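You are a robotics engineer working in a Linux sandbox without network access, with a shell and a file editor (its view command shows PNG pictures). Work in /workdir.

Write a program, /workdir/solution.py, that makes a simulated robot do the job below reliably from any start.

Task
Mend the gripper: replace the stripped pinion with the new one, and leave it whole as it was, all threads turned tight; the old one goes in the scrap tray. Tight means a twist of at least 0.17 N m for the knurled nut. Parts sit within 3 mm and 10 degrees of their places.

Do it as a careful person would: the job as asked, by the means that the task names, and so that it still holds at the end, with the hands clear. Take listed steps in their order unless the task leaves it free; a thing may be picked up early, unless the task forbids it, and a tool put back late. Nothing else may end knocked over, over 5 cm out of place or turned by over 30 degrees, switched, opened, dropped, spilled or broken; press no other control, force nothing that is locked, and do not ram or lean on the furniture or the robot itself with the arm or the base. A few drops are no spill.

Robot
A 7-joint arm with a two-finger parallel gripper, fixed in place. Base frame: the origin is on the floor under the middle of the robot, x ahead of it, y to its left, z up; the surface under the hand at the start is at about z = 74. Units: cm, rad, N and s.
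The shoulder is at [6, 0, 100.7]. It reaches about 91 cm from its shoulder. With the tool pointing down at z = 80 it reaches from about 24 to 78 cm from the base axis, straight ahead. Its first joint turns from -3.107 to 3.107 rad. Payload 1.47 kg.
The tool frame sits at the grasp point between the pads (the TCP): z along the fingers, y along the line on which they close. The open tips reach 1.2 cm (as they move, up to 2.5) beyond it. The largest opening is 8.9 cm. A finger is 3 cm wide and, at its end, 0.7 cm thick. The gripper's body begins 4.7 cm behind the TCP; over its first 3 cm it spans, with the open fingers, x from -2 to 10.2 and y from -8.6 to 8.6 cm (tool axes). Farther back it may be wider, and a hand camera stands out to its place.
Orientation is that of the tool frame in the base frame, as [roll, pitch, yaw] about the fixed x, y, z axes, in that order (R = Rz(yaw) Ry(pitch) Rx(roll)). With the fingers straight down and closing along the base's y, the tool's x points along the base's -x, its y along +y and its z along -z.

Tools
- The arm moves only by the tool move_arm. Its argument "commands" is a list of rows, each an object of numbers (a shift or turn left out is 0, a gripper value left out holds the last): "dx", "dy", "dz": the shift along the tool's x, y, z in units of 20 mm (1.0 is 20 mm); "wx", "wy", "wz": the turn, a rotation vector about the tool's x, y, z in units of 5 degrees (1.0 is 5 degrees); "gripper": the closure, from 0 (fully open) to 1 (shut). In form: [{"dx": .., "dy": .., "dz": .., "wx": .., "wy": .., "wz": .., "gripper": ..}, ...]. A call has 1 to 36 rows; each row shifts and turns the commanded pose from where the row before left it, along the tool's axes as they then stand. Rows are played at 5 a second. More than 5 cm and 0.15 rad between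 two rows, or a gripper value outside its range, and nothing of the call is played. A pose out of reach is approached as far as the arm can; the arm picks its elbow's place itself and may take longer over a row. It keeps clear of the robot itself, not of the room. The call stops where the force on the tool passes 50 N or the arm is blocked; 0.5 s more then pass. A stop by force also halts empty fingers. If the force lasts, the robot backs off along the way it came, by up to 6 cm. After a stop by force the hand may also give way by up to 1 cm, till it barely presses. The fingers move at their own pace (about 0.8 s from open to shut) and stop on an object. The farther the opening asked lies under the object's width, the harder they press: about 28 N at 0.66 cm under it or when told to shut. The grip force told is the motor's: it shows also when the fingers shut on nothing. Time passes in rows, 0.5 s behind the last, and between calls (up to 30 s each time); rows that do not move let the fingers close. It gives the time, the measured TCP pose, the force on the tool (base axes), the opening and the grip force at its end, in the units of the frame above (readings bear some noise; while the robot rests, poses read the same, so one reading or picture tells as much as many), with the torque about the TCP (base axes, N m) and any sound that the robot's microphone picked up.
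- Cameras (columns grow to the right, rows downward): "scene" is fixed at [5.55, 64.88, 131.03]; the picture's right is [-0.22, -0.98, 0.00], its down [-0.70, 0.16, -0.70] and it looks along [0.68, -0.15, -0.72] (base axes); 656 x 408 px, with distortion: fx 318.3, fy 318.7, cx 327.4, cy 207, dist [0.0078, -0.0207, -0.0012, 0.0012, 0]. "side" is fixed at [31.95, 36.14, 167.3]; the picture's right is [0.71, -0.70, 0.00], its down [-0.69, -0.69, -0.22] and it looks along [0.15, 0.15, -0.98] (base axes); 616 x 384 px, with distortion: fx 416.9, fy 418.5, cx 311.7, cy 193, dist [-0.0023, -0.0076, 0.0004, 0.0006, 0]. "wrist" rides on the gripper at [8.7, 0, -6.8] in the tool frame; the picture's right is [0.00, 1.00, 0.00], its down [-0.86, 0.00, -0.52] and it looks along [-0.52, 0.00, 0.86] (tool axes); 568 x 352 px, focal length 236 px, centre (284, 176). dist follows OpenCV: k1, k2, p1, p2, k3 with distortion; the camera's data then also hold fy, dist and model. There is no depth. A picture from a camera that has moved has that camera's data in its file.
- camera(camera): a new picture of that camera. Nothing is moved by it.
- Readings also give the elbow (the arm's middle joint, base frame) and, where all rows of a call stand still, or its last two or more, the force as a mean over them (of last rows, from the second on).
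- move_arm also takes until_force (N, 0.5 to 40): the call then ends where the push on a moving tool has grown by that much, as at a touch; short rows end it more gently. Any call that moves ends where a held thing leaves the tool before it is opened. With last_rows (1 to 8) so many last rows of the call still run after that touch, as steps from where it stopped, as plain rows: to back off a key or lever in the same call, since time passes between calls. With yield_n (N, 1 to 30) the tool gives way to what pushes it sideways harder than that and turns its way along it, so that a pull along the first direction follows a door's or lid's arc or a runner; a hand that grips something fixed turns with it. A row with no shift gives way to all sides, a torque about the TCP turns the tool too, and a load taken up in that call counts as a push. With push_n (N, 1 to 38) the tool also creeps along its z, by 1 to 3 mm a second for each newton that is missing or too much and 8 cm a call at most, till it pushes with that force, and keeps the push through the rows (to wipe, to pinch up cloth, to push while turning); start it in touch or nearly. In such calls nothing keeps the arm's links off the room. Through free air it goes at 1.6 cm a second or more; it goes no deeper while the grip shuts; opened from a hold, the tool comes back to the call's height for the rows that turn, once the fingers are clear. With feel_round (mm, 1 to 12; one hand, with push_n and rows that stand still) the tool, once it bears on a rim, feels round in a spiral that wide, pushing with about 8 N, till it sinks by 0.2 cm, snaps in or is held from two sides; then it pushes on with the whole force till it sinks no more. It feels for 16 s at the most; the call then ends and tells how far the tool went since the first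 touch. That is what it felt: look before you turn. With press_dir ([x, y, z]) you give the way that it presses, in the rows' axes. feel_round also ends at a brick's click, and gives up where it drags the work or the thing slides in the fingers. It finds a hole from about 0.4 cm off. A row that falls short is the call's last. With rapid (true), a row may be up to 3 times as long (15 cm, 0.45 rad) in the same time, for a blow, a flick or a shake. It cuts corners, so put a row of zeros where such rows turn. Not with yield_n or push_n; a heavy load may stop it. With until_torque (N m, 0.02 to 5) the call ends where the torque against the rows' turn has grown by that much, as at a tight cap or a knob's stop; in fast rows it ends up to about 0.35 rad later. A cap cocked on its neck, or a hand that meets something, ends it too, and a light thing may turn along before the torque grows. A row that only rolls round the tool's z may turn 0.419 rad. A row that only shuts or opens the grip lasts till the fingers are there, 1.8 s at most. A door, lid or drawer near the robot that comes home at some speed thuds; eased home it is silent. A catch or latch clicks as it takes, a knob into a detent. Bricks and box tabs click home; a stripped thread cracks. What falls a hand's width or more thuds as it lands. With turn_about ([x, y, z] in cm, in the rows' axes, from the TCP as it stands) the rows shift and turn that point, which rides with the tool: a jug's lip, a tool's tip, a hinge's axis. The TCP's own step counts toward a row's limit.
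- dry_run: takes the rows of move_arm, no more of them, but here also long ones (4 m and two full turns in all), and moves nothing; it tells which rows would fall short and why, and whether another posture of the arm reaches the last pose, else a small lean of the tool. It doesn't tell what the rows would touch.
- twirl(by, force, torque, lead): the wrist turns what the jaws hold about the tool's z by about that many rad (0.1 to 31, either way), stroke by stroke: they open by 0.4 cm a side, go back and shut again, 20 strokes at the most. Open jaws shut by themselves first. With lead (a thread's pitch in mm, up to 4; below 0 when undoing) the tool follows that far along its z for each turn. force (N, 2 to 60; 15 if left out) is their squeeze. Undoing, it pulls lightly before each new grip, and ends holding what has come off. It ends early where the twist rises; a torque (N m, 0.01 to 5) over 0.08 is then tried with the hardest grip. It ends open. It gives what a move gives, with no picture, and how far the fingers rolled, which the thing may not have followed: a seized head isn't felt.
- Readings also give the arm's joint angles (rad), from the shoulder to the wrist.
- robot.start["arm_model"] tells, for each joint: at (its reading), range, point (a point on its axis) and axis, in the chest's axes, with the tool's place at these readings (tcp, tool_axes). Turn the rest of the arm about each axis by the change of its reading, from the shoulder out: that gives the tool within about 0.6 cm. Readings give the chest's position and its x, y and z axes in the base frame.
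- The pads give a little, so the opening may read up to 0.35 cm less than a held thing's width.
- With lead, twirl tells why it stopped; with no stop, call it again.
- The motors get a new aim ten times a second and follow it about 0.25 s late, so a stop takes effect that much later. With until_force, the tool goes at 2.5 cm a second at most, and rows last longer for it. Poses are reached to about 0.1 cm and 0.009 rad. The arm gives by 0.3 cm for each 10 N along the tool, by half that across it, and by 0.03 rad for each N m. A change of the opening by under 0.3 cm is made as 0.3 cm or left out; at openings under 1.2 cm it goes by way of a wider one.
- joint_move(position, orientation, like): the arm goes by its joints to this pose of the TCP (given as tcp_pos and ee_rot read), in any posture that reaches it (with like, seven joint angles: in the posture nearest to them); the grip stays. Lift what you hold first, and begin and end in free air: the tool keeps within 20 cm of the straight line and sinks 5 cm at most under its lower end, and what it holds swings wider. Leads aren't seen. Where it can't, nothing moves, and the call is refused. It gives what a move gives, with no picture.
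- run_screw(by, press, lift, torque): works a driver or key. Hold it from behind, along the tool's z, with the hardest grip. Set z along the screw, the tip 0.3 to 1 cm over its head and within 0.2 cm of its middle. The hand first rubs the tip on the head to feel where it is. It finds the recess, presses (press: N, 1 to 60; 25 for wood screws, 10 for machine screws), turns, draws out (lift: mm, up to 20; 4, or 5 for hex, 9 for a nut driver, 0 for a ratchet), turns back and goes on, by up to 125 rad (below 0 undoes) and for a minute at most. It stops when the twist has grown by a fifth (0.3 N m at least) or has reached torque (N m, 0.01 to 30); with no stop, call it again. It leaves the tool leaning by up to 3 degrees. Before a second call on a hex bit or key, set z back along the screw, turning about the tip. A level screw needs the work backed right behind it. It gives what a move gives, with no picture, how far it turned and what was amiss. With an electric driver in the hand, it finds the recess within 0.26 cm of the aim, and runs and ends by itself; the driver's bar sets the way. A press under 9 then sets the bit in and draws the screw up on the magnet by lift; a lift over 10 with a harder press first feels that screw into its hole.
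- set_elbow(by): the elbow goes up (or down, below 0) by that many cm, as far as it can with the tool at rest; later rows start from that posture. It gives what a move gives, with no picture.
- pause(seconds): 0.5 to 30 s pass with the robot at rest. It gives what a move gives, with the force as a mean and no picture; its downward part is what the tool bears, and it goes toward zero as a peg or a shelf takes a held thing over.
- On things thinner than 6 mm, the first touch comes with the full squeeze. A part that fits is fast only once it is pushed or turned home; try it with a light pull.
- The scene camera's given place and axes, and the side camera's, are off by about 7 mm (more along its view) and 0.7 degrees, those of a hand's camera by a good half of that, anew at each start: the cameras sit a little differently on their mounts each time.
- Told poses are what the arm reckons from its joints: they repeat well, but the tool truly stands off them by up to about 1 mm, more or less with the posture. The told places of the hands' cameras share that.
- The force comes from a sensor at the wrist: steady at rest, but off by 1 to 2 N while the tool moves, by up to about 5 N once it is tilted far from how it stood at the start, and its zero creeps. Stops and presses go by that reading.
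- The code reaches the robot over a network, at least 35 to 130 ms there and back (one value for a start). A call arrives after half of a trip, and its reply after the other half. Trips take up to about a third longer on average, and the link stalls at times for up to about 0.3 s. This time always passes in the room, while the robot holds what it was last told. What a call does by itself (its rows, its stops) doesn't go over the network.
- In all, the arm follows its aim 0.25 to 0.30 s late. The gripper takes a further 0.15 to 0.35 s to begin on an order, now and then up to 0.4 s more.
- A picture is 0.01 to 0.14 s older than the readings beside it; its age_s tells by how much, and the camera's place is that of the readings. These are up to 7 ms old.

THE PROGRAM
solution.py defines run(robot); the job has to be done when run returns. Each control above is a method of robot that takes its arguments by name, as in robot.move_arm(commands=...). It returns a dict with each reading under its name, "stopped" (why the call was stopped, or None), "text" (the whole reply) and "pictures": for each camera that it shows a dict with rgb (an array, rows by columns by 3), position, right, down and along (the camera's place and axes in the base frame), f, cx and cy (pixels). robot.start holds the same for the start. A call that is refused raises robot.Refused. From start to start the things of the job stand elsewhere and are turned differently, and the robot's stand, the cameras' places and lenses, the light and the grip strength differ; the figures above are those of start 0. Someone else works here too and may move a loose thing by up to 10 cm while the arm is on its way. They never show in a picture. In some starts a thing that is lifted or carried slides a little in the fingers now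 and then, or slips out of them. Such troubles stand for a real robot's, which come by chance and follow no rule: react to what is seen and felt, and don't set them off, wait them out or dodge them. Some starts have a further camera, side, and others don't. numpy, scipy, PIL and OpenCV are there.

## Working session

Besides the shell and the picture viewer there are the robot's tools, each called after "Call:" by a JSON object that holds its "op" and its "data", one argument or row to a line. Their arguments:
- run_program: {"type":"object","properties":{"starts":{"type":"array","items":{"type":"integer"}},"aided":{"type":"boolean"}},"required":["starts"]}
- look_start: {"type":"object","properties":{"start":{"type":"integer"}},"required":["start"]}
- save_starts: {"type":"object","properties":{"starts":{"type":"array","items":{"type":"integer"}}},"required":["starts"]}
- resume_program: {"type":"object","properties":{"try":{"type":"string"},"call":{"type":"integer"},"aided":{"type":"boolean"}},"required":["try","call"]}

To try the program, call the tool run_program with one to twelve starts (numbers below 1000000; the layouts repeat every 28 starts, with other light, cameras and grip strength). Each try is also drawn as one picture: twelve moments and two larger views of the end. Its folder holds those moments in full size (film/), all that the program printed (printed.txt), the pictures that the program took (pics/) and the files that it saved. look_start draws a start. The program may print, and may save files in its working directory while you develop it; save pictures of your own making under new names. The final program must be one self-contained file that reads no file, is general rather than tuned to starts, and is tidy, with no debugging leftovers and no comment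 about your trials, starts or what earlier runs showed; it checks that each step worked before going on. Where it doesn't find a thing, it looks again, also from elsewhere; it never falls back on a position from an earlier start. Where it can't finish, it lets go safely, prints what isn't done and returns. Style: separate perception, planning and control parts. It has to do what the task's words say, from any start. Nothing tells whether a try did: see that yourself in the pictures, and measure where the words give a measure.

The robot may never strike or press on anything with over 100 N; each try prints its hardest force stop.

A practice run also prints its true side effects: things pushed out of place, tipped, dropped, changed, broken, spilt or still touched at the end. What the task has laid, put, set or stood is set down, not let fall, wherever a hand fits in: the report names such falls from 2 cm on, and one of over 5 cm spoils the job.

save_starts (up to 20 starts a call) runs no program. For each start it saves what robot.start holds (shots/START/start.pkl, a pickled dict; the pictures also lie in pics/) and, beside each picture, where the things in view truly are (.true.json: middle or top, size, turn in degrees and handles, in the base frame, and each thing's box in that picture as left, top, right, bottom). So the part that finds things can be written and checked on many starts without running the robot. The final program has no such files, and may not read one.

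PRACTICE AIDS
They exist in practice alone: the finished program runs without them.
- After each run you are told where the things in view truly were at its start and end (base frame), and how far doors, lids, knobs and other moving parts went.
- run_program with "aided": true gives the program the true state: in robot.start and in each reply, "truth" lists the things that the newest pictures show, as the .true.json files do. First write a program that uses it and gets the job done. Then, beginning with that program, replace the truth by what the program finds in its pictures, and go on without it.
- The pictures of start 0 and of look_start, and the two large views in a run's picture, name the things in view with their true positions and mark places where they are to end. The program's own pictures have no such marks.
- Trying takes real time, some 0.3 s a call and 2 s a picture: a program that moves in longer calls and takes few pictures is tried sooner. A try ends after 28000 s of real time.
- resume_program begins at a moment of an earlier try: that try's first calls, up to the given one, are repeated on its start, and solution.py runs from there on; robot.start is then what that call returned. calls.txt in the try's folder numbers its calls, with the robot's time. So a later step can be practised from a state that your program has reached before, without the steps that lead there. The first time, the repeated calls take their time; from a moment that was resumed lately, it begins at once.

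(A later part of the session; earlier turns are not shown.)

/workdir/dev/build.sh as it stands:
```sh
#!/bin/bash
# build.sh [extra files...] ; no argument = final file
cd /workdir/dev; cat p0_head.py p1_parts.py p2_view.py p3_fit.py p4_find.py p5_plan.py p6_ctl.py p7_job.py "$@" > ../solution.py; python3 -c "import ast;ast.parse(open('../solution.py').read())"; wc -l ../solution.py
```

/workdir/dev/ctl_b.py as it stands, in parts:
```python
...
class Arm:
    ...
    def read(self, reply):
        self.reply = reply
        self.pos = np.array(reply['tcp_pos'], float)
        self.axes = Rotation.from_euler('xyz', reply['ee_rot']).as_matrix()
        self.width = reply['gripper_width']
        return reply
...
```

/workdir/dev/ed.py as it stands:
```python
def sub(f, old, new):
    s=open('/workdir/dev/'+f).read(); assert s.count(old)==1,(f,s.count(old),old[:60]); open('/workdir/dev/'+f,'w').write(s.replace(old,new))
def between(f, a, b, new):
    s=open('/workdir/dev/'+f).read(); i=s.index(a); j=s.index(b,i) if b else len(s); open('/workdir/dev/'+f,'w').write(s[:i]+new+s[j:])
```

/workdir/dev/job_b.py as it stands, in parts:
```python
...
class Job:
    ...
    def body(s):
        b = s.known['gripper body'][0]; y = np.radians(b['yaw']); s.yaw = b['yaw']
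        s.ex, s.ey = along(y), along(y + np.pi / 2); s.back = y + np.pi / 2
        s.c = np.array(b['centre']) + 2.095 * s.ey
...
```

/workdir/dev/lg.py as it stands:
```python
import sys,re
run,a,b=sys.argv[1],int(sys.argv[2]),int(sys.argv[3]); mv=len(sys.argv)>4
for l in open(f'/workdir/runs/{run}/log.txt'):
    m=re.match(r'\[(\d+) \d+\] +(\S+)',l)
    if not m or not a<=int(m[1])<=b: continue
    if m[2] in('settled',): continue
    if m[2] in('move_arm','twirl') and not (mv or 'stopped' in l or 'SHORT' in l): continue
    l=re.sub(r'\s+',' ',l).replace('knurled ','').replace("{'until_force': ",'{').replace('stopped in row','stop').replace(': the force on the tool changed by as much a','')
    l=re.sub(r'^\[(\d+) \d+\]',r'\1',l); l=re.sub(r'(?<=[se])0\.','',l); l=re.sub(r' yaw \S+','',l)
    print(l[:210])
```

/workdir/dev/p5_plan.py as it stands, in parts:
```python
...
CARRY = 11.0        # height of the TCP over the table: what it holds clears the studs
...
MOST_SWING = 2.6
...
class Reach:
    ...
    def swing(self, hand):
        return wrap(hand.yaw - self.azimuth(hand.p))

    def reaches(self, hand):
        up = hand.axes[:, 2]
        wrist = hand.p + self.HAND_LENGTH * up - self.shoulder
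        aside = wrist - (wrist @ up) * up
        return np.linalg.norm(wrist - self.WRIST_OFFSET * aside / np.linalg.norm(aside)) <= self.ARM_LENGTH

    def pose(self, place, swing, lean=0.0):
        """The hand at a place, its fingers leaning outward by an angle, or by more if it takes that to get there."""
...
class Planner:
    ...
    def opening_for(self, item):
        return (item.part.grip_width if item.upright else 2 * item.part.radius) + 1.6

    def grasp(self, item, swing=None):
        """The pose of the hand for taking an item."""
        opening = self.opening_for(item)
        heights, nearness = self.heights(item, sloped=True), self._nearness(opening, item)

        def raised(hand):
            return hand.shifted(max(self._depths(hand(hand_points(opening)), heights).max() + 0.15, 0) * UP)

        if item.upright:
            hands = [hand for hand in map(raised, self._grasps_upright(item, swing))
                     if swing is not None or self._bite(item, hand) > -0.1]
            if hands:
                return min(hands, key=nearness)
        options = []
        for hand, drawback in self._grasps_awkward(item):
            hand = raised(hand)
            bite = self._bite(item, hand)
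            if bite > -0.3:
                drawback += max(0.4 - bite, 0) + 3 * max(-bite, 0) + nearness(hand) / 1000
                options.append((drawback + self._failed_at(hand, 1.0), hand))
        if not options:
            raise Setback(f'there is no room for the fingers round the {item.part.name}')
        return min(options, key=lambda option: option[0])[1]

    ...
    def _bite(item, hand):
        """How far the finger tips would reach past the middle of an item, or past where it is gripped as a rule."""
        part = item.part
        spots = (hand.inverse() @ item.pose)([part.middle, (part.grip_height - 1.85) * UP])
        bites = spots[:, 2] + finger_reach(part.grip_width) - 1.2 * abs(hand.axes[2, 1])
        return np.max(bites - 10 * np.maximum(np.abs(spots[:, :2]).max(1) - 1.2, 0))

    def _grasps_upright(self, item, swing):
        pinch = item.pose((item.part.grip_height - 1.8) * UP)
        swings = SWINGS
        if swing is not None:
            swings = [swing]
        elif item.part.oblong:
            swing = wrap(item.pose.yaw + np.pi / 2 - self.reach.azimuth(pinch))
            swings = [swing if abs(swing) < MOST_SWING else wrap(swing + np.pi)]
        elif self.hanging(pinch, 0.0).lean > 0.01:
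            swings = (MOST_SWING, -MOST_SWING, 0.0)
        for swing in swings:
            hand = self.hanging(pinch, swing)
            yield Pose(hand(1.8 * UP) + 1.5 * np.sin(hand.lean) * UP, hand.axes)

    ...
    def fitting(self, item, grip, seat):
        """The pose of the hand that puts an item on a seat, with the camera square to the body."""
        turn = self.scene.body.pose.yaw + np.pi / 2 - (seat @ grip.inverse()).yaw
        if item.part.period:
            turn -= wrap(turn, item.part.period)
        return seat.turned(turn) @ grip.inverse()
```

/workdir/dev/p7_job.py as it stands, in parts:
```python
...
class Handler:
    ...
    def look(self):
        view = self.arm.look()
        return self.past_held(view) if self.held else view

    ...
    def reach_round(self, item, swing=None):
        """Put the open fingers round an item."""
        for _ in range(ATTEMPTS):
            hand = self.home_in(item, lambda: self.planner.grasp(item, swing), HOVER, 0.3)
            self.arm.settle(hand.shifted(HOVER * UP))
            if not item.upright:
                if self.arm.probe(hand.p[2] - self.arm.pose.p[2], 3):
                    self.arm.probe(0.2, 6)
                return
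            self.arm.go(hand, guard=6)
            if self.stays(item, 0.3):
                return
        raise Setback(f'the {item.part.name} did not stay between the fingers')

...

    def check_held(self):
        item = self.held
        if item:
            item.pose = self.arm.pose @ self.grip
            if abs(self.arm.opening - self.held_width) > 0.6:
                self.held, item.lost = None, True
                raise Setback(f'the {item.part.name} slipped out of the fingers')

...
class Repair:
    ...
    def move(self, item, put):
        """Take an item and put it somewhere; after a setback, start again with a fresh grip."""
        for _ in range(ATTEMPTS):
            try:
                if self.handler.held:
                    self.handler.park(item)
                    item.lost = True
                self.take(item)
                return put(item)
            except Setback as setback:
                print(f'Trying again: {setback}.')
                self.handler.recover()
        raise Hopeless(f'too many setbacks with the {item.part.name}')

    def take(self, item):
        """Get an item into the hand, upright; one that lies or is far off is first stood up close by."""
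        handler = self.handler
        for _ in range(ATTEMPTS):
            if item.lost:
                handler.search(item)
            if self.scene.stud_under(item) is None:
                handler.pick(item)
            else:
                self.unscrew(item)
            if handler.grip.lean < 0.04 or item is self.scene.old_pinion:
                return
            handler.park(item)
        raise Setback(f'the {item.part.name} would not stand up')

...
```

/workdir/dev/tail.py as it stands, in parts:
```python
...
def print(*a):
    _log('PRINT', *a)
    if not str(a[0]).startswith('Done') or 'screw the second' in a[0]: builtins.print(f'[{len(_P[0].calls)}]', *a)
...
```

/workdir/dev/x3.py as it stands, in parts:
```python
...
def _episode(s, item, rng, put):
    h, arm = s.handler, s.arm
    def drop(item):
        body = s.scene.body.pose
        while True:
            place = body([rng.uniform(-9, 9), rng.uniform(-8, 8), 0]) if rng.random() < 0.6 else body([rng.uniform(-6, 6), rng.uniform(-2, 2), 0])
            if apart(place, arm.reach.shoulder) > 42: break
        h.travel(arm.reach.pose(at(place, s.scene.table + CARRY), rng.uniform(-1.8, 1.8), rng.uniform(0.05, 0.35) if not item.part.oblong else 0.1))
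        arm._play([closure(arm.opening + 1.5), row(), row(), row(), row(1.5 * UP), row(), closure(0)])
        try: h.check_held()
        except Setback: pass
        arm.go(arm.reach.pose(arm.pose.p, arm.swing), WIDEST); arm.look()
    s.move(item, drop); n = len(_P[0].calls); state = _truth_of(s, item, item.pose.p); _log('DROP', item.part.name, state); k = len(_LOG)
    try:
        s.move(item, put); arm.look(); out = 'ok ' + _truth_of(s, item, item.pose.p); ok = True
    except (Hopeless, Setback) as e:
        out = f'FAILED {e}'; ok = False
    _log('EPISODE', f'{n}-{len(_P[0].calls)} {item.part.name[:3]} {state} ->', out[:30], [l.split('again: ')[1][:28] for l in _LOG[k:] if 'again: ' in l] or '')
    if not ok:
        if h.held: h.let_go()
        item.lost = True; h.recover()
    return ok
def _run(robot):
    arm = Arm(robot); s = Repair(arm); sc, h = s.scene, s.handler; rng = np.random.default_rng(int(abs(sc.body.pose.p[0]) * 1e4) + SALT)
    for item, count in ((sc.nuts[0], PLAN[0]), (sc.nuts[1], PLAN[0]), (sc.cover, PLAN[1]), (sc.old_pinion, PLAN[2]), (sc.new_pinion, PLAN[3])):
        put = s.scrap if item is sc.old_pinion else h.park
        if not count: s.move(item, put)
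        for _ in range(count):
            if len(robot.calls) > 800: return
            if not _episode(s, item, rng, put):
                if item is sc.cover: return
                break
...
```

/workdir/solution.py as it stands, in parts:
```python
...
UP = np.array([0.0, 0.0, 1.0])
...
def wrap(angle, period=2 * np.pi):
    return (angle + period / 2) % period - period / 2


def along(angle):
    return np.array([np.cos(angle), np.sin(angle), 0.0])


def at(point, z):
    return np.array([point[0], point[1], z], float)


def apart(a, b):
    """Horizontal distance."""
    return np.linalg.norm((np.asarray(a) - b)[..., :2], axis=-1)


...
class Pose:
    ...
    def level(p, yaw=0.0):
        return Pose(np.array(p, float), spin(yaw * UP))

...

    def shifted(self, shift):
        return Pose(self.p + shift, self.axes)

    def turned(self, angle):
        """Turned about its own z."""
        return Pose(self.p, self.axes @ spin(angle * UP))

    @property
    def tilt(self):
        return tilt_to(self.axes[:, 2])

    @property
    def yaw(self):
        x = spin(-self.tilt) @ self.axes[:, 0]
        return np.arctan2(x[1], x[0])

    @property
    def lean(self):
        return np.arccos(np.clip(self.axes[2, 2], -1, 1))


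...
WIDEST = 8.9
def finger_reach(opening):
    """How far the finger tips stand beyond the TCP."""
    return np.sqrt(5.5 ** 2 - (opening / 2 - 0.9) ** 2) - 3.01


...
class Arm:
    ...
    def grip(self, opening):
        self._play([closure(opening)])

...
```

```bash
cd /workdir/dev; python3 - <<'E'
from ed import *
sub('p5_plan.py','''        return (item.part.grip_width if item.upright else 2 * item.part.radius) + 1.6
''','''        width = item.part.grip_width + 2 * np.sin(item.pose.lean) if item.upright else 2 * item.part.radius
        return min(width + 1.6, WIDEST)
''')
sub('p5_plan.py','''        if item.upright:
            hands = [hand for hand in map(raised, self._grasps_upright(item, swing))
                     if swing is not None or self._bite(item, hand) > -0.1]
            if hands:
                return min(hands, key=nearness)
''','''        for hands in (self._grasps_aslant(item), self._grasps_upright(item, swing)) if item.upright else ():
            hands = [hand for hand in map(raised, hands) if swing is not None or self._bite(item, hand) > -0.1]
            if hands:
                return min(hands, key=nearness)
''')
sub('p5_plan.py','''        bites = spots[:, 2] + finger_reach(part.grip_width) - 1.2 * abs(hand.axes[2, 1])
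''','''        roll = abs(hand.axes[:, 1] @ (item.pose.axes[:, 2] if item.upright and part.oblong else UP))
        bites = spots[:, 2] + finger_reach(part.grip_width) - 1.2 * roll
''')
sub('p5_plan.py','''    def _grasps_upright(self, item, swing):''','''    def _grasps_aslant(self, item):
        """Grasps square to a cover that leans on something."""
        if item.part.oblong and item.pose.lean > 0.1:
            for quarter in (1, -1, 0, 2):
                hand = item.pose @ Pose.level(item.part.grip_height * UP, quarter * np.pi / 2)
                carried = Pose(at(hand.p, self.scene.table + CARRY), hand.axes)
                if abs(self.reach.swing(hand)) < MOST_SWING and self.reach.reaches(carried):
                    yield hand

    def _grasps_upright(self, item, swing):''')
sub('p7_job.py','''            if not item.upright:
                if self.arm.probe''','''            if item.pose.lean > 0.1:
                if self.arm.probe''')
sub('p7_job.py','''    def check_held(self):''','''    @property
    def holds_square(self):
        """Whether the held item sits in the fingers as it must for fitting."""
        askew = abs(wrap(self.grip.yaw + np.pi / 2, np.pi)) if self.held.part.oblong else 0.0
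        return self.grip.lean < 0.04 and askew < 0.1

    def check_held(self):''')
sub('p7_job.py','''                self.take(item)
''','''                self.take(item, square=put not in (self.handler.park, self.scrap))
''')
sub('p7_job.py','''    def take(self, item):
        """Get an item into the hand, upright; one that lies or is far off is first stood up close by."""''','''    def take(self, item, square):
        """Get an item into the hand; if it must sit square there, one that lies or is far off is first stood up."""''')
sub('p7_job.py','''            if handler.grip.lean < 0.04 or item is self.scene.old_pinion:''','''            if handler.holds_square or not square:''')
E
sed -i 's/^SALT = 1; PLAN = .*/SALT = 2; PLAN = (0, 6, 0, 0)/' x3.py
python3 - <<'E'
s=open('/workdir/dev/x3.py').read()
s=s.replace("        s.move(item, put); arm.look()","        s.move(item, put if item is s.scene.old_pinion else (lambda it: put(it))); arm.look()")
s=s.replace("            if apart(place, arm.reach.shoulder) > 42: break","            if item.part.oblong: place = body(rng.uniform(2, 12) * along(rng.uniform(0, 6.28)))\n            if apart(place, arm.reach.shoulder) > 42: break")
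s=s.replace("        if not count: s.move(item, put)","        if not count and item is sc.old_pinion: return\n        if not count: s.move(item, put)")
s=s.replace("if not item.part.oblong else 0.1))","if not item.part.oblong else rng.uniform(0, 0.08)))")
open('/workdir/dev/x3.py','w').write(s)
E
./build.sh tail.py x3.py; cp ../solution.py sol023.py
```

```text
1678 ../solution.py
```

Call:
{"op": "run_program", "data": {
  "starts": [5,1,8,11,16,19,22,24],
  "aided": true
}}

```text
start 5: the program ran to its end; ended at 672 s after 365 calls; force stops 0; side effects: none; picture: runs/023_start5/film.png
truly, at the start (base frame, cm): gripper body middle [30.6, 55.6, 77.0], turned -43.0 degrees; pinion middle [44.0, 47.9, 75.5], turned -104.0 degrees; gripper cover middle [32.0, 57.2, 79.2], turned -43.0 degrees; knurled nut middle [27.9, 61.0, 79.4], turned -43.0 degrees; knurled nut middle [36.1, 53.4, 79.4], turned -43.0 degrees; stripped pinion middle [32.0, 57.2, 78.7], turned -43.0 degrees; scrap tray top [57.8, 43.7, 74.4], turned -45.0 degrees
truly, at the end (base frame, cm): gripper body middle [30.5, 55.6, 77.0], turned -43.0 degrees; pinion middle [44.0, 47.8, 75.5], turned -104.0 degrees; gripper cover middle [25.0, 47.8, 75.4], turned 38.0 degrees; knurled nut middle [36.5, 44.0, 74.7], turned 52.0 degrees; knurled nut middle [20.4, 64.8, 74.7], turned 84.0 degrees; stripped pinion middle [31.9, 57.2, 78.7], turned -44.0 degrees; scrap tray top [57.8, 43.7, 74.4], turned -45.0 degrees; scrap tray middle [57.8, 43.7, 75.4], turned -45.0 degrees; yellow air line middle [5.1, 76.5, 74.3]; yellow plug middle [14.5, 82.1, 74.6], turned -45.0 degrees; gripper leaflet middle [56.1, 76.6, 87.3], turned -44.0 degrees; yellow plug middle [10.7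, 85.9, 74.6], turned -45.0 degrees

start 1: the program ran to its end; ended at 806 s after 430 calls; force stops 0; side effects: none; picture: runs/023_start1/film.png
truly, at the start (base frame, cm): gripper body middle [29.4, 60.5, 77.0], turned -20.0 degrees; pinion middle [54.2, 31.3, 75.5], turned -119.0 degrees; gripper cover middle [30.2, 62.5, 79.2], turned -20.0 degrees; knurled nut middle [24.9, 64.4, 79.4], turned -20.0 degrees; knurled nut middle [35.4, 60.5, 79.4], turned -20.0 degrees; stripped pinion middle [30.2, 62.5, 78.7], turned -20.0 degrees; scrap tray top [53.5, 52.7, 74.4], turned -154.0 degrees
truly, at the end (base frame, cm): gripper body middle [29.4, 60.5, 77.0], turned -20.0 degrees; pinion middle [54.2, 31.3, 75.5], turned -119.0 degrees; gripper cover middle [39.5, 46.0, 74.9], turned 55.0 degrees; knurled nut middle [43.1, 57.0, 74.7], turned 73.0 degrees; knurled nut middle [15.7, 64.3, 74.7], turned 114.0 degrees; stripped pinion middle [30.2, 62.5, 78.7], turned -21.0 degrees; scrap tray top [53.5, 52.7, 74.4], turned -154.0 degrees; scrap tray middle [53.5, 52.7, 75.4], turned -154.0 degrees; gripper leaflet middle [67.6, 71.6, 87.3], turned -57.0 degrees; yellow plug middle [18.0, 78.6, 74.6], turned -45.0 degrees; yellow air line middle [8.7, 73.0, 74.3]; coil spring middle [75.7, 25.9, 76.7], turned -45.0 degrees; yellow plug middle [14.2, 82.4, 74.6], turned -45.0 degrees

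start 8: the program ran to its end; ended at 876 s after 465 calls; force stops 0; side effects: none; picture: runs/023_start8/film.png
truly, at the start (base frame, cm): gripper body middle [31.3, 44.7, 77.0], turned -14.0 degrees; pinion middle [44.3, 64.3, 75.5], turned 141.0 degrees; gripper cover middle [31.9, 46.7, 79.2], turned -14.0 degrees; knurled nut middle [26.4, 48.1, 79.4], turned -14.0 degrees; knurled nut middle [37.3, 45.4, 79.4], turned -14.0 degrees; stripped pinion middle [31.9, 46.7, 78.7], turned -14.0 degrees; scrap tray top [55.1, 46.2, 74.4], turned -56.0 degrees; blue carriage middle [69.9, 10.5, 75.2], turned -57.0 degrees; coil spring middle [72.1, 22.3, 76.7], turned -45.0 degrees
truly, at the end (base frame, cm): gripper body middle [31.3, 44.6, 77.0], turned -14.0 degrees; pinion middle [44.3, 64.3, 75.5], turned 141.0 degrees; gripper cover middle [15.5, 52.7, 74.9], turned -102.0 degrees; knurled nut middle [29.4, 59.6, 74.7], turned 134.0 degrees; knurled nut middle [36.8, 59.8, 74.7], turned 112.0 degrees; stripped pinion middle [31.8, 46.7, 78.7], turned -14.0 degrees; scrap tray top [55.1, 46.2, 74.4], turned -56.0 degrees; yellow air line middle [5.1, 69.5, 74.3]; yellow plug middle [14.5, 75.0, 74.6], turned -45.0 degrees; yellow plug middle [10.7, 78.9, 74.6], turned -45.0 degrees; blue air line middle [-3.0, 76.9, 74.3]; blue plug middle [6.4, 82.5, 74.6], turned -45.0 degrees; blue plug middle [2.6, 86.3, 74.6], turned -45.0 degrees; scrap tray middle [55.1, 46.2, 75.4], turned -56.0 degrees; black plug middle [-0.5, 91.0, 74.6], turned -45.0 degrees

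start 11: the program ran to its end; ended at 1503 s after 817 calls; force stops 0; side effects: none; picture: runs/023_start11/film.png
truly, at the start (base frame, cm): gripper body middle [43.0, 53.3, 77.0], turned -42.0 degrees; pinion middle [54.4, 45.7, 75.5], turned 11.0 degrees; gripper cover middle [44.4, 54.9, 79.2], turned -42.0 degrees; knurled nut middle [40.2, 58.6, 79.4], turned -42.0 degrees; knurled nut middle [48.6, 51.2, 79.4], turned -42.0 degrees; stripped pinion middle [44.4, 54.9, 78.7], turned -42.0 degrees; scrap tray top [68.4, 40.2, 74.4], turned -45.0 degrees; yellow air line middle [15.7, 73.0, 74.3]; yellow plug middle [25.1, 78.6, 74.6], turned -45.0 degrees
truly, at the end (base frame, cm): gripper body middle [43.0, 53.3, 77.0], turned -41.0 degrees; pinion middle [54.4, 45.7, 75.5], turned 11.0 degrees; gripper cover middle [35.1, 49.7, 78.0], turned -42.0 degrees; knurled nut middle [44.5, 37.8, 74.7], turned 58.0 degrees; knurled nut middle [32.7, 62.5, 74.7], turned 83.0 degrees; stripped pinion middle [44.4, 54.9, 78.7], turned -42.0 degrees; scrap tray top [68.4, 40.2, 74.4], turned -45.0 degrees; yellow plug middle [25.1, 78.6, 74.6], turned -45.0 degrees; yellow air line middle [15.7, 73.0, 74.3]; gripper leaflet middle [67.9, 68.7, 87.3], turned -39.0 degrees; scrap tray middle [68.4, 40.2, 75.4], turned -45.0 degrees; yellow plug middle [21.3, 82.4, 74.6], turned -45.0 degrees; blue plug middle [17.0, 86.0, 74.6], turned -45.0 degrees; blue air line middle [7.6, 80.4, 74.3]

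start 16: the program ran to its end; ended at 903 s after 489 calls; force stops 0; side effects: none; picture: runs/023_start16/film.png
truly, at the start (base frame, cm): gripper body middle [48.9, 49.8, 77.0], turned -7.0 degrees; pinion middle [58.8, 36.8, 75.5], turned 118.0 degrees; gripper cover middle [49.1, 51.9, 79.2], turned -7.0 degrees; knurled nut middle [43.6, 52.6, 79.4], turned -7.0 degrees; knurled nut middle [54.7, 51.3, 79.4], turned -7.0 degrees; stripped pinion middle [49.1, 51.9, 78.7], turned -7.0 degrees; scrap tray top [72.0, 43.7, 74.4], turned -45.0 degrees
truly, at the end (base frame, cm): gripper body middle [48.9, 49.8, 77.0], turned -7.0 degrees; pinion middle [58.8, 36.8, 75.5], turned 118.0 degrees; gripper cover middle [28.0, 64.4, 74.9], turned 73.0 degrees; knurled nut middle [34.8, 59.3, 75.0], turned 152.0 degrees; knurled nut middle [35.8, 51.5, 74.7], turned 116.0 degrees; stripped pinion middle [49.1, 51.9, 78.7], turned -7.0 degrees; scrap tray top [72.0, 43.7, 74.4], turned -45.0 degrees; yellow air line middle [19.3, 76.5, 74.3]; yellow plug middle [28.7, 82.1, 74.6], turned -45.0 degrees; yellow plug middle [24.8, 85.9, 74.6], turned -45.0 degrees; blue air line middle [11.1, 83.9, 74.3]; blue plug middle [20.5, 89.5, 74.6], turned -45.0 degrees; blue plug middle [16.7, 93.4, 74.6], turned -45.0 degrees; black plug middle [13.7, 98.1, 74.6], turned -45.0 degrees

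start 19: the program ran to its end; ended at 731 s after 371 calls; force stops 0; side effects: none; picture: runs/023_start19/film.png
truly, at the start (base frame, cm): gripper body middle [45.6, 41.3, 77.0], turned 3.0 degrees; pinion middle [58.5, 30.7, 75.5], turned -72.0 degrees; gripper cover middle [45.5, 43.4, 79.2], turned 3.0 degrees; knurled nut middle [39.9, 43.2, 79.4], turned 3.0 degrees; knurled nut middle [51.1, 43.7, 79.4], turned 3.0 degrees; stripped pinion middle [45.5, 43.4, 78.7], turned 3.0 degrees; scrap tray top [68.4, 26.0, 74.4], turned -45.0 degrees; scrap tray middle [68.4, 26.0, 75.4], turned -45.0 degrees
truly, at the end (base frame, cm): gripper body middle [45.6, 41.3, 77.0], turned 3.0 degrees; pinion middle [58.5, 30.7, 75.5], turned -72.0 degrees; gripper cover middle [30.8, 54.1, 74.9], turned 67.0 degrees; knurled nut middle [32.1, 43.2, 74.7], turned 159.0 degrees; knurled nut middle [39.9, 55.1, 75.0], turned 129.0 degrees; stripped pinion middle [45.5, 43.5, 78.7], turned 3.0 degrees; scrap tray top [68.4, 26.0, 74.4], turned -45.0 degrees; yellow plug middle [25.1, 64.4, 74.6], turned -45.0 degrees; yellow air line middle [15.7, 58.9, 74.3]; yellow plug middle [21.3, 68.3, 74.6], turned -45.0 degrees; blue plug middle [17.0, 71.9, 74.6], turned -45.0 degrees; blue air line middle [7.6, 66.3, 74.3]; blue plug middle [13.2, 75.7, 74.6], turned -45.0 degrees; black plug middle [10.1, 80.4, 74.6], turned -45.0 degrees; gripper leaflet middle [68.4, 61.2, 87.3], turned -44.0 degrees

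start 22: the program ran to its end; ended at 1076 s after 577 calls; force stops 0; side effects: none; picture: runs/023_start22/film.png
truly, at the start (base frame, cm): gripper body middle [23.2, 54.6, 77.0], turned -46.0 degrees; pinion middle [38.5, 51.1, 75.5], turned -156.0 degrees; gripper cover middle [24.7, 56.1, 79.2], turned -46.0 degrees; knurled nut middle [20.8, 60.1, 79.4], turned -46.0 degrees; knurled nut middle [28.6, 52.1, 79.4], turned -46.0 degrees; stripped pinion middle [24.7, 56.1, 78.7], turned -46.0 degrees; scrap tray top [42.6, 40.7, 74.4], turned -48.0 degrees; scrap tray middle [42.6, 40.7, 75.4], turned -48.0 degrees
truly, at the end (base frame, cm): gripper body middle [23.2, 54.6, 77.0], turned -46.0 degrees; pinion middle [38.5, 51.1, 75.5], turned -156.0 degrees; gripper cover middle [27.6, 33.3, 74.9], turned 58.0 degrees; knurled nut middle [11.6, 60.6, 74.7], turned 73.0 degrees; knurled nut middle [29.7, 41.9, 74.7], turned 53.0 degrees; stripped pinion middle [24.7, 56.1, 78.7], turned -46.0 degrees; scrap tray top [42.6, 40.7, 74.4], turned -48.0 degrees; scrap tray middle [42.6, 40.7, 75.4], turned -48.0 degrees; coil spring middle [65.1, 22.3, 76.7], turned -45.0 degrees; gripper leaflet middle [55.1, 66.6, 87.3], turned -37.0 degrees; blue carriage middle [62.8, 10.5, 75.2], turned -57.0 degrees; coil spring middle [68.4, 18.9, 76.7], turned -45.0 degrees

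start 24: the program ran to its end; ended at 931 s after 476 calls; force stops 0; side effects: none; picture: runs/023_start24/film.png
truly, at the start (base frame, cm): gripper body middle [31.8, 43.7, 77.0], turned -66.0 degrees; pinion middle [45.1, 30.6, 75.5], turned -124.0 degrees; gripper cover middle [33.7, 44.5, 79.2], turned -66.0 degrees; knurled nut middle [31.4, 49.6, 79.4], turned -66.0 degrees; knurled nut middle [36.0, 39.4, 79.4], turned -66.0 degrees; stripped pinion middle [33.7, 44.5, 78.7], turned -66.0 degrees; scrap tray top [58.3, 36.1, 74.4], turned -7.0 degrees; yellow air line middle [12.2, 62.4, 74.3]; yellow plug middle [21.6, 68.0, 74.6], turned -45.0 degrees; yellow plug middle [17.8, 71.8, 74.6], turned -45.0 degrees
truly, at the end (base frame, cm): gripper body middle [31.8, 43.7, 77.0], turned -66.0 degrees; pinion middle [45.1, 30.6, 75.5], turned -124.0 degrees; gripper cover middle [49.3, 20.2, 74.9], turned 27.0 degrees; knurled nut middle [46.5, 44.3, 74.7], turned 35.0 degrees; knurled nut middle [43.3, 52.5, 74.7], turned 41.0 degrees; stripped pinion middle [33.7, 44.6, 78.7], turned -64.0 degrees; scrap tray top [58.3, 36.1, 74.4], turned -7.0 degrees; scrap tray middle [58.3, 36.1, 75.4], turned -7.0 degrees; coil spring middle [79.2, 15.3, 76.7], turned -45.0 degrees; blue carriage middle [76.9, 3.4, 75.2], turned -57.0 degrees; coil spring middle [82.6, 11.9, 76.7], turned -45.0 degrees; peg board middle [82.8, 11.7, 75.7], turned -45.0 degrees
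```

```bash
cd /workdir; grep EPISODE runs/023_*/log.txt | sed 's/runs\/023_start//; s/\/log.txt:\[[0-9 ]*\] EPISODE//' | cut -c1-230
```

```text
1 121-149 cov [-2.5, -3.9, 1.7] 16 -> ok [14.4, -12.1, -3.4] 0 
1 165-226 cov [7.6, 9.1, -2.8] 6 -> ok [14.3, -12.1, -3.4] 0 
1 243-269 cov [-10.6, -2.7, -2.1] 23 -> ok [14.2, -12.2, -3.4] 0 
1 284-318 cov [10.7, -5.7, -2.5] 7 -> ok [14.2, -12.2, -3.4] 0 
1 340-392 cov [0.2, 11.7, -3.4] 0 -> ok [14.2, -12.1, -3.4] 0 
1 407-430 cov [-3.5, -3.2, 1.8] 20 -> ok [14.4, -12.2, -3.4] 0 
11 114-180 cov [-5.3, 8.5, -0.8] 24 -> ok [-18.8, -10.5, -3.4] 0 
11 195-220 cov [8.0, -6.2, -0.4] 27 -> ok [-18.7, -10.6, -3.4] 0 
11 236-816 cov [-3.5, -10.0, -0.3] 71 -> FAILED too many setbacks with  ['the cover could not be follo', 'the cover could not be follo', 'the cover could not be follo', 'the cover could not be follo', 'the cover could not be follo
16 118-203 cov [-7.4, 7.3, -0.8] 24 -> ok [-22.4, 10.0, -3.4] 0 ['the fingers missed the cover']
16 222-253 cov [-4.2, -7.8, 0.7] 2 -> ok [-22.3, 10.0, -3.4] 0 
16 270-318 cov [7.2, 9.0, -1.1] 21 -> ok [-22.4, 10.1, -3.4] 0 
16 338-393 cov [-9.5, 7.0, -2.4] 11 -> ok [-22.4, 10.0, -3.4] 0 
16 408-432 cov [-10.6, 4.2, -2.5] 9 -> ok [-22.4, 10.0, -3.4] 0 
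16 451-489 cov [-12.2, -7.4, -3.0] 7 -> ok [-22.3, 10.1, -3.4] 0 
19 117-145 cov [-11.6, -1.6, -2.2] 10 -> ok [-14.1, 11.5, -3.4] 0 
19 161-185 cov [-2.9, -5.9, 0.8] 2 -> ok [-14.1, 11.6, -3.4] 0 
19 202-229 cov [0.5, 8.5, -2.8] 7 -> ok [-14.2, 11.5, -3.4] 0 
19 244-273 cov [0.6, -6.1, 1.3] 20 -> ok [-14.2, 11.6, -3.4] 0 
19 290-322 cov [-9.1, 6.8, -2.8] 11 -> ok [-14.2, 11.6, -3.4] 0 
19 344-371 cov [3.7, -3.2, 1.8] 15 -> ok [-14.1, 11.4, -3.4] 0 
22 141-177 cov [-8.5, -7.0, -1.6] 40 -> ok [18.1, -14.0, -3.5] 0 
22 195-248 cov [-8.4, 6.6, -2.9] 11 -> ok [18.1, -14.0, -3.5] 0 
22 266-297 cov [1.1, 9.8, -3.0] 6 -> ok [18.3, -14.0, -3.5] 0 
22 316-378 cov [-6.5, 8.3, -3.0] 9 -> ok [18.3, -14.0, -3.5] 0 ['stopped in row 3: the held t']
22 395-431 cov [10.6, -2.4, -2.9] 11 -> ok [18.2, -13.9, -3.5] 0 
22 452-577 cov [-7.0, 7.4, -0.9] 24 -> ok [18.3, -14.0, -3.5] 0 ['the fingers missed the cover', 'the fingers missed the cover', 'the fingers missed the cover']
24 114-152 cov [-8.2, 8.2, -2.8] 7 -> ok [28.7, 4.1, -3.4] 0 
24 169-205 cov [8.1, 6.8, -0.7] 25 -> ok [28.7, 4.0, -3.4] 0 
24 220-245 cov [3.0, -3.7, 1.7] 16 -> ok [28.7, 4.0, -3.4] 0 
24 266-308 cov [9.9, -6.3, -0.8] 24 -> ok [28.7, 4.2, -3.4] 0 
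24 325-380 cov [-4.6, 10.5, -2.0] 4 -> ok [28.6, 4.1, -3.4] 0 
24 402-476 cov [3.2, 11.5, -2.3] 20 -> ok [28.6, 4.1, -3.4] 0 
5 122-156 cov [10.4, 3.0, -2.1] 25 -> ok [-20.7, -8.9, -3.4] 0 
5 173-209 cov [-4.6, -6.6, 0.8] 2 -> ok [-20.7, -8.9, -3.4] 0 
5 225-364 cov [1.8, -10.6, -2.9] 5 -> FAILED too many setbacks with  ['the cover is caught on somet', 'the cover is caught on somet', 'the cover is caught on somet', 'the cover is caught on somet', 'the cover slipped out of the']
8 112-171 cov [-0.7, 9.9, -2.0] 4 -> ok [-17.3, 1.9, -3.4] 0 
8 194-222 cov [0.7, -2.8, 2.0] 23 -> ok [-17.5, 1.8, -3.4] 0 
8 238-276 cov [-10.9, 3.3, -0.8] 23 -> ok [-17.3, 2.0, -3.4] 0 
8 296-329 cov [-3.4, 11.9, -2.2] 23 -> ok [-17.3, 1.9, -3.4] 0 
8 349-413 cov [3.6, 6.7, -0.1] 28 -> ok [-17.3, 1.9, -3.4] 0 
8 429-465 cov [4.2, 8.0, -2.8] 10 -> ok [-17.3, 1.9, -3.4] 0 
```

```bash
cd /workdir/dev; python3 lg.py 023_start22 452 520 mv | cut -c1-200 | grep -v "move_arm [0-9][0-9]* \[.*w 8.8" | grep -v "move_arm 4 \[" | head -50; python3 lg.py 023_start5 225 275 mv | cut -c1-200 | grep -v "move_arm [0-9][0-9]* \[.*w 8.8" | grep -v "move_arm 4 \[" | head -40
```

```text
452 DROP cover [-7.0, 7.4, -0.9] 24 
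452 PRINT Looking for the cover. 
463 identify cover True place [23.76 63.32 83.52] [25.11 66. 76.76] lean 23.8 s74 s72 s71 s73 s96 e92 | true-est [-0.08 -0.02 -0.08] tilt 24 
466 move_arm 5 [25.3, 66.46, 84.88] q7 1.773 F [0.3, 0.7, -0.5] T -0.01 w 5.2 
467 track cover True [25.11 65.97 76.76] lean 23.8 e94 | true-est [-0.09 0.01 -0.08] tilt 24 
468 move_arm 7 {8} [25.39, 66.47, 82.12] q7 1.772 F [-0.1, 0.7, -0.4] T 0.0 w 5.2 
469 track cover True [25.15 65.97 76.76] lean 23.8 e98 | true-est [-0.12 0.01 -0.08] tilt 24 
471 move_arm 13 {3} [25.41, 66.44, 80.58] q7 1.772 F [0.1, 0.7, 0.5] T -0.01 w 5.2 stop 12: the force on the tool changed by as much 
472 move_arm 2 {6} [25.39, 66.41, 80.8] q7 1.772 F [0.2, 0.5, -0.3] T -0.01 w 5.2 
473 move_arm 1 [25.46, 66.5, 81.03] q7 1.77 F [-0.1, 0.7, 3.1] T 0.0 w 0.0 
473 PRINT Trying again: the fingers missed the cover. 
474 move_arm 1 [25.34, 66.41, 80.84] q7 1.772 F [0.2, 0.6, -0.2] T 0.01 w 3.2 
475 move_arm 3 [25.35, 66.44, 85.03] q7 1.77 F [0.0, 0.7, -0.1] T -0.01 w 3.2 
475 PRINT Looking for the cover. 
486 identify cover True place [25.15 65.97 76.76] [25.62 67.14 76.46] lean 21.2 s82 s79 s78 s79 s96 e98 | true-est [-0.08 -0.03 -0.1 ] tilt 21 
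489 move_arm 5 [25.85, 67.51, 84.97] q7 1.777 F [-0.1, 0.8, -0.1] T -0.01 w 5.08 
490 track cover True [25.69 67.12 76.46] lean 21.2 e89 | true-est [-0.14 -0. -0.1 ] tilt 21 
491 move_arm 8 {8} [25.94, 67.54, 81.81] q7 1.787 F [0.1, 0.7, -0.3] T 0.0 w 5.08 
492 track cover True [25.7 67.11 76.46] lean 21.2 e94 | true-est [-0.16 0. -0.1 ] tilt 21 
493 move_arm 12 {3} [25.94, 67.57, 80.13] q7 1.787 F [0.2, 0.7, 0.4] T -0.02 w 5.08 stop 12: the force on the tool changed by as much 
494 move_arm 2 {6} [25.93, 67.57, 80.34] q7 1.787 F [0.1, 0.8, -0.3] T -0.01 w 5.08 
495 move_arm 1 [25.94, 67.7, 80.77] q7 1.787 F [0.3, 0.9, 4.6] T -0.02 w 0.0 
495 PRINT Trying again: the fingers missed the cover. 
496 move_arm 1 [25.94, 67.69, 80.77] q7 1.787 F [0.2, 0.8, -0.4] T -0.02 w 3.2 
497 move_arm 3 [25.89, 67.55, 84.64] q7 1.782 F [0.2, 0.9, -0.2] T 0.0 w 3.2 
497 PRINT Looking for the cover. 
508 identify cover True place [25.7 67.11 76.46] [26.2 68.29 76.21] lean 18.8 s83 s80 s80 s81 s96 e99 | true-est [-0.04 0.05 -0.07] tilt 19 
511 move_arm 6 [26.48, 68.64, 85.04] q7 1.778 F [-0.2, 0.7, -0.5] T 0.01 w 5.0 
512 track cover True [26.27 68.29 76.21] lean 18.8 e96 | true-est [-0.1 0.06 -0.07] tilt 19 
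513 move_arm 8 {8} [26.44, 68.53, 81.55] q7 1.78 F [0.0, 0.8, -0.4] T 0.0 w 5.0 
514 track cover True [26.28 68.29 76.21] lean 18.8 e98 | true-est [-0.12 0.06 -0.07] tilt 19 
518 move_arm 12 {3} [26.43, 68.54, 79.24] q7 1.782 F [0.1, 0.8, -0.3] T -0.01 w 5.0 
519 move_arm 1 [26.43, 68.54, 79.27] q7 1.782 F [0.2, 0.9, -0.3] T -0.01 w 0.0 
519 PRINT Trying again: the fingers missed the cover. 
520 move_arm 1 [26.43, 68.54, 79.27] q7 1.782 F [0.2, 0.9, -0.2] T -0.02 w 3.2 
225 DROP cover [1.8, -10.6, -2.9] 5 
225 PRINT Looking for the cover. 
232 identify cover True place [28.31 54.51 83.44] [26.16 48.23 74.53] lean 4.6 s84 s84 s78 s84 s85 e87 | true-est [-0.01 0.02 -0.03] tilt 5 
242 identify cover True place [26.16 48.23 74.53] [26.19 48.24 74.55] lean 4.8 s82 s82 s83 s83 s84 e89 | true-est [-0.04 0.02 -0.05] tilt 5 
245 move_arm 5 [26.26, 48.19, 84.98] q7 0.948 F [-0.2, 0.1, -0.1] T 0.01 w 4.52 
246 track cover True [26.17 48.23 74.55] lean 4.8 e96 | true-est [-0.02 0.02 -0.05] tilt 5 
247 move_arm 12 {8} [26.26, 48.25, 79.78] q7 0.899 F [0.3, 0.1, 0.3] T 0.01 w 4.52 
248 track cover True [26.2 48.23 74.55] lean 4.8 e90 | true-est [-0.05 0.03 -0.05] tilt 5 
255 move_arm 6 {6} [26.25, 48.18, 77.54] q7 0.866 F [0.0, 0.3, 0.1] T 0.01 w 4.52 
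256 track cover True [26.2 48.2 74.55] lean 4.8 e83 | true-est [-0.05 0.05 -0.05] tilt 5 
257 move_arm 1 [26.26, 48.23, 77.66] q7 0.864 F [0.5, -0.4, 2.5] T 0.02 w 2.76 
258 move_arm 13 {8} [26.21, 48.17, 79.26] q7 0.883 F [0.0, 1.2, -6.1] T 0.02 w 2.68 stop 13: the force on the tool changed by as much 
258 letgo cover foot [26.204, 48.181, 76.26] 
259 move_arm 1 [26.23, 48.22, 79.25] q7 0.887 F [0.0, 0.0, 0.2] T 0.01 w 4.36 
259 PRINT Trying again: the cover is caught on something. 
260 move_arm 1 [26.23, 48.22, 79.25] q7 0.887 F [0.1, 0.1, 0.1] T 0.01 w 5.95 
261 move_arm 3 [26.23, 48.21, 85.12] q7 0.955 F [0.2, 0.3, 0.1] T 0.01 w 5.95 
261 PRINT Looking for the cover. 
274 identify cover True place [26.16 48.23 76.27] [25.96 48.22 74.55] lean 4.8 s83 s82 s83 s83 s84 e89 | true-est [-0.01 0.04 -0.04] tilt 5 
275 move_arm 2 [25.88, 48.16, 84.95] q7 -1.976 F [0.0, 0.5, 0.2] T 0.01 w 4.56 
```

```bash
cd /workdir/dev; python3 - <<'E'
from ed import *
sub('p7_job.py','''        """Whether the held item sits in the fingers as it must for fitting."""
        askew = abs(wrap(self.grip.yaw + np.pi / 2, np.pi)) if''','''        """Whether the held item sits in the fingers as it must for fitting; the cover goes back the same way round."""
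        askew = abs(wrap(self.grip.yaw + np.pi / 2)) if''')
E
cat > chk.py <<'E'
# end state of aided runs from the last truths
import pickle,glob,sys,numpy as np,re
for d in sorted(glob.glob(f'/workdir/runs/{sys.argv[1]}_*')):
    L=open(d+'/log.txt').read().split('\n')
    ev=[l for l in L if 'PRINT' in l and ('again' in l or 'Also' in l or 'Giving' in l or 'Nothing' in l or 'could not' in l)]
    done=any('Done: screw the second' in l for l in L)
    print(d.split('_')[-1], 'OK' if done else 'FAIL', [re.sub(r' \d+\] PRINT (Trying again:)?',']',e)[:60] for e in ev])
E
./build.sh tail.py; cp ../solution.py sol024.py
```

```text
1631 ../solution.py
```

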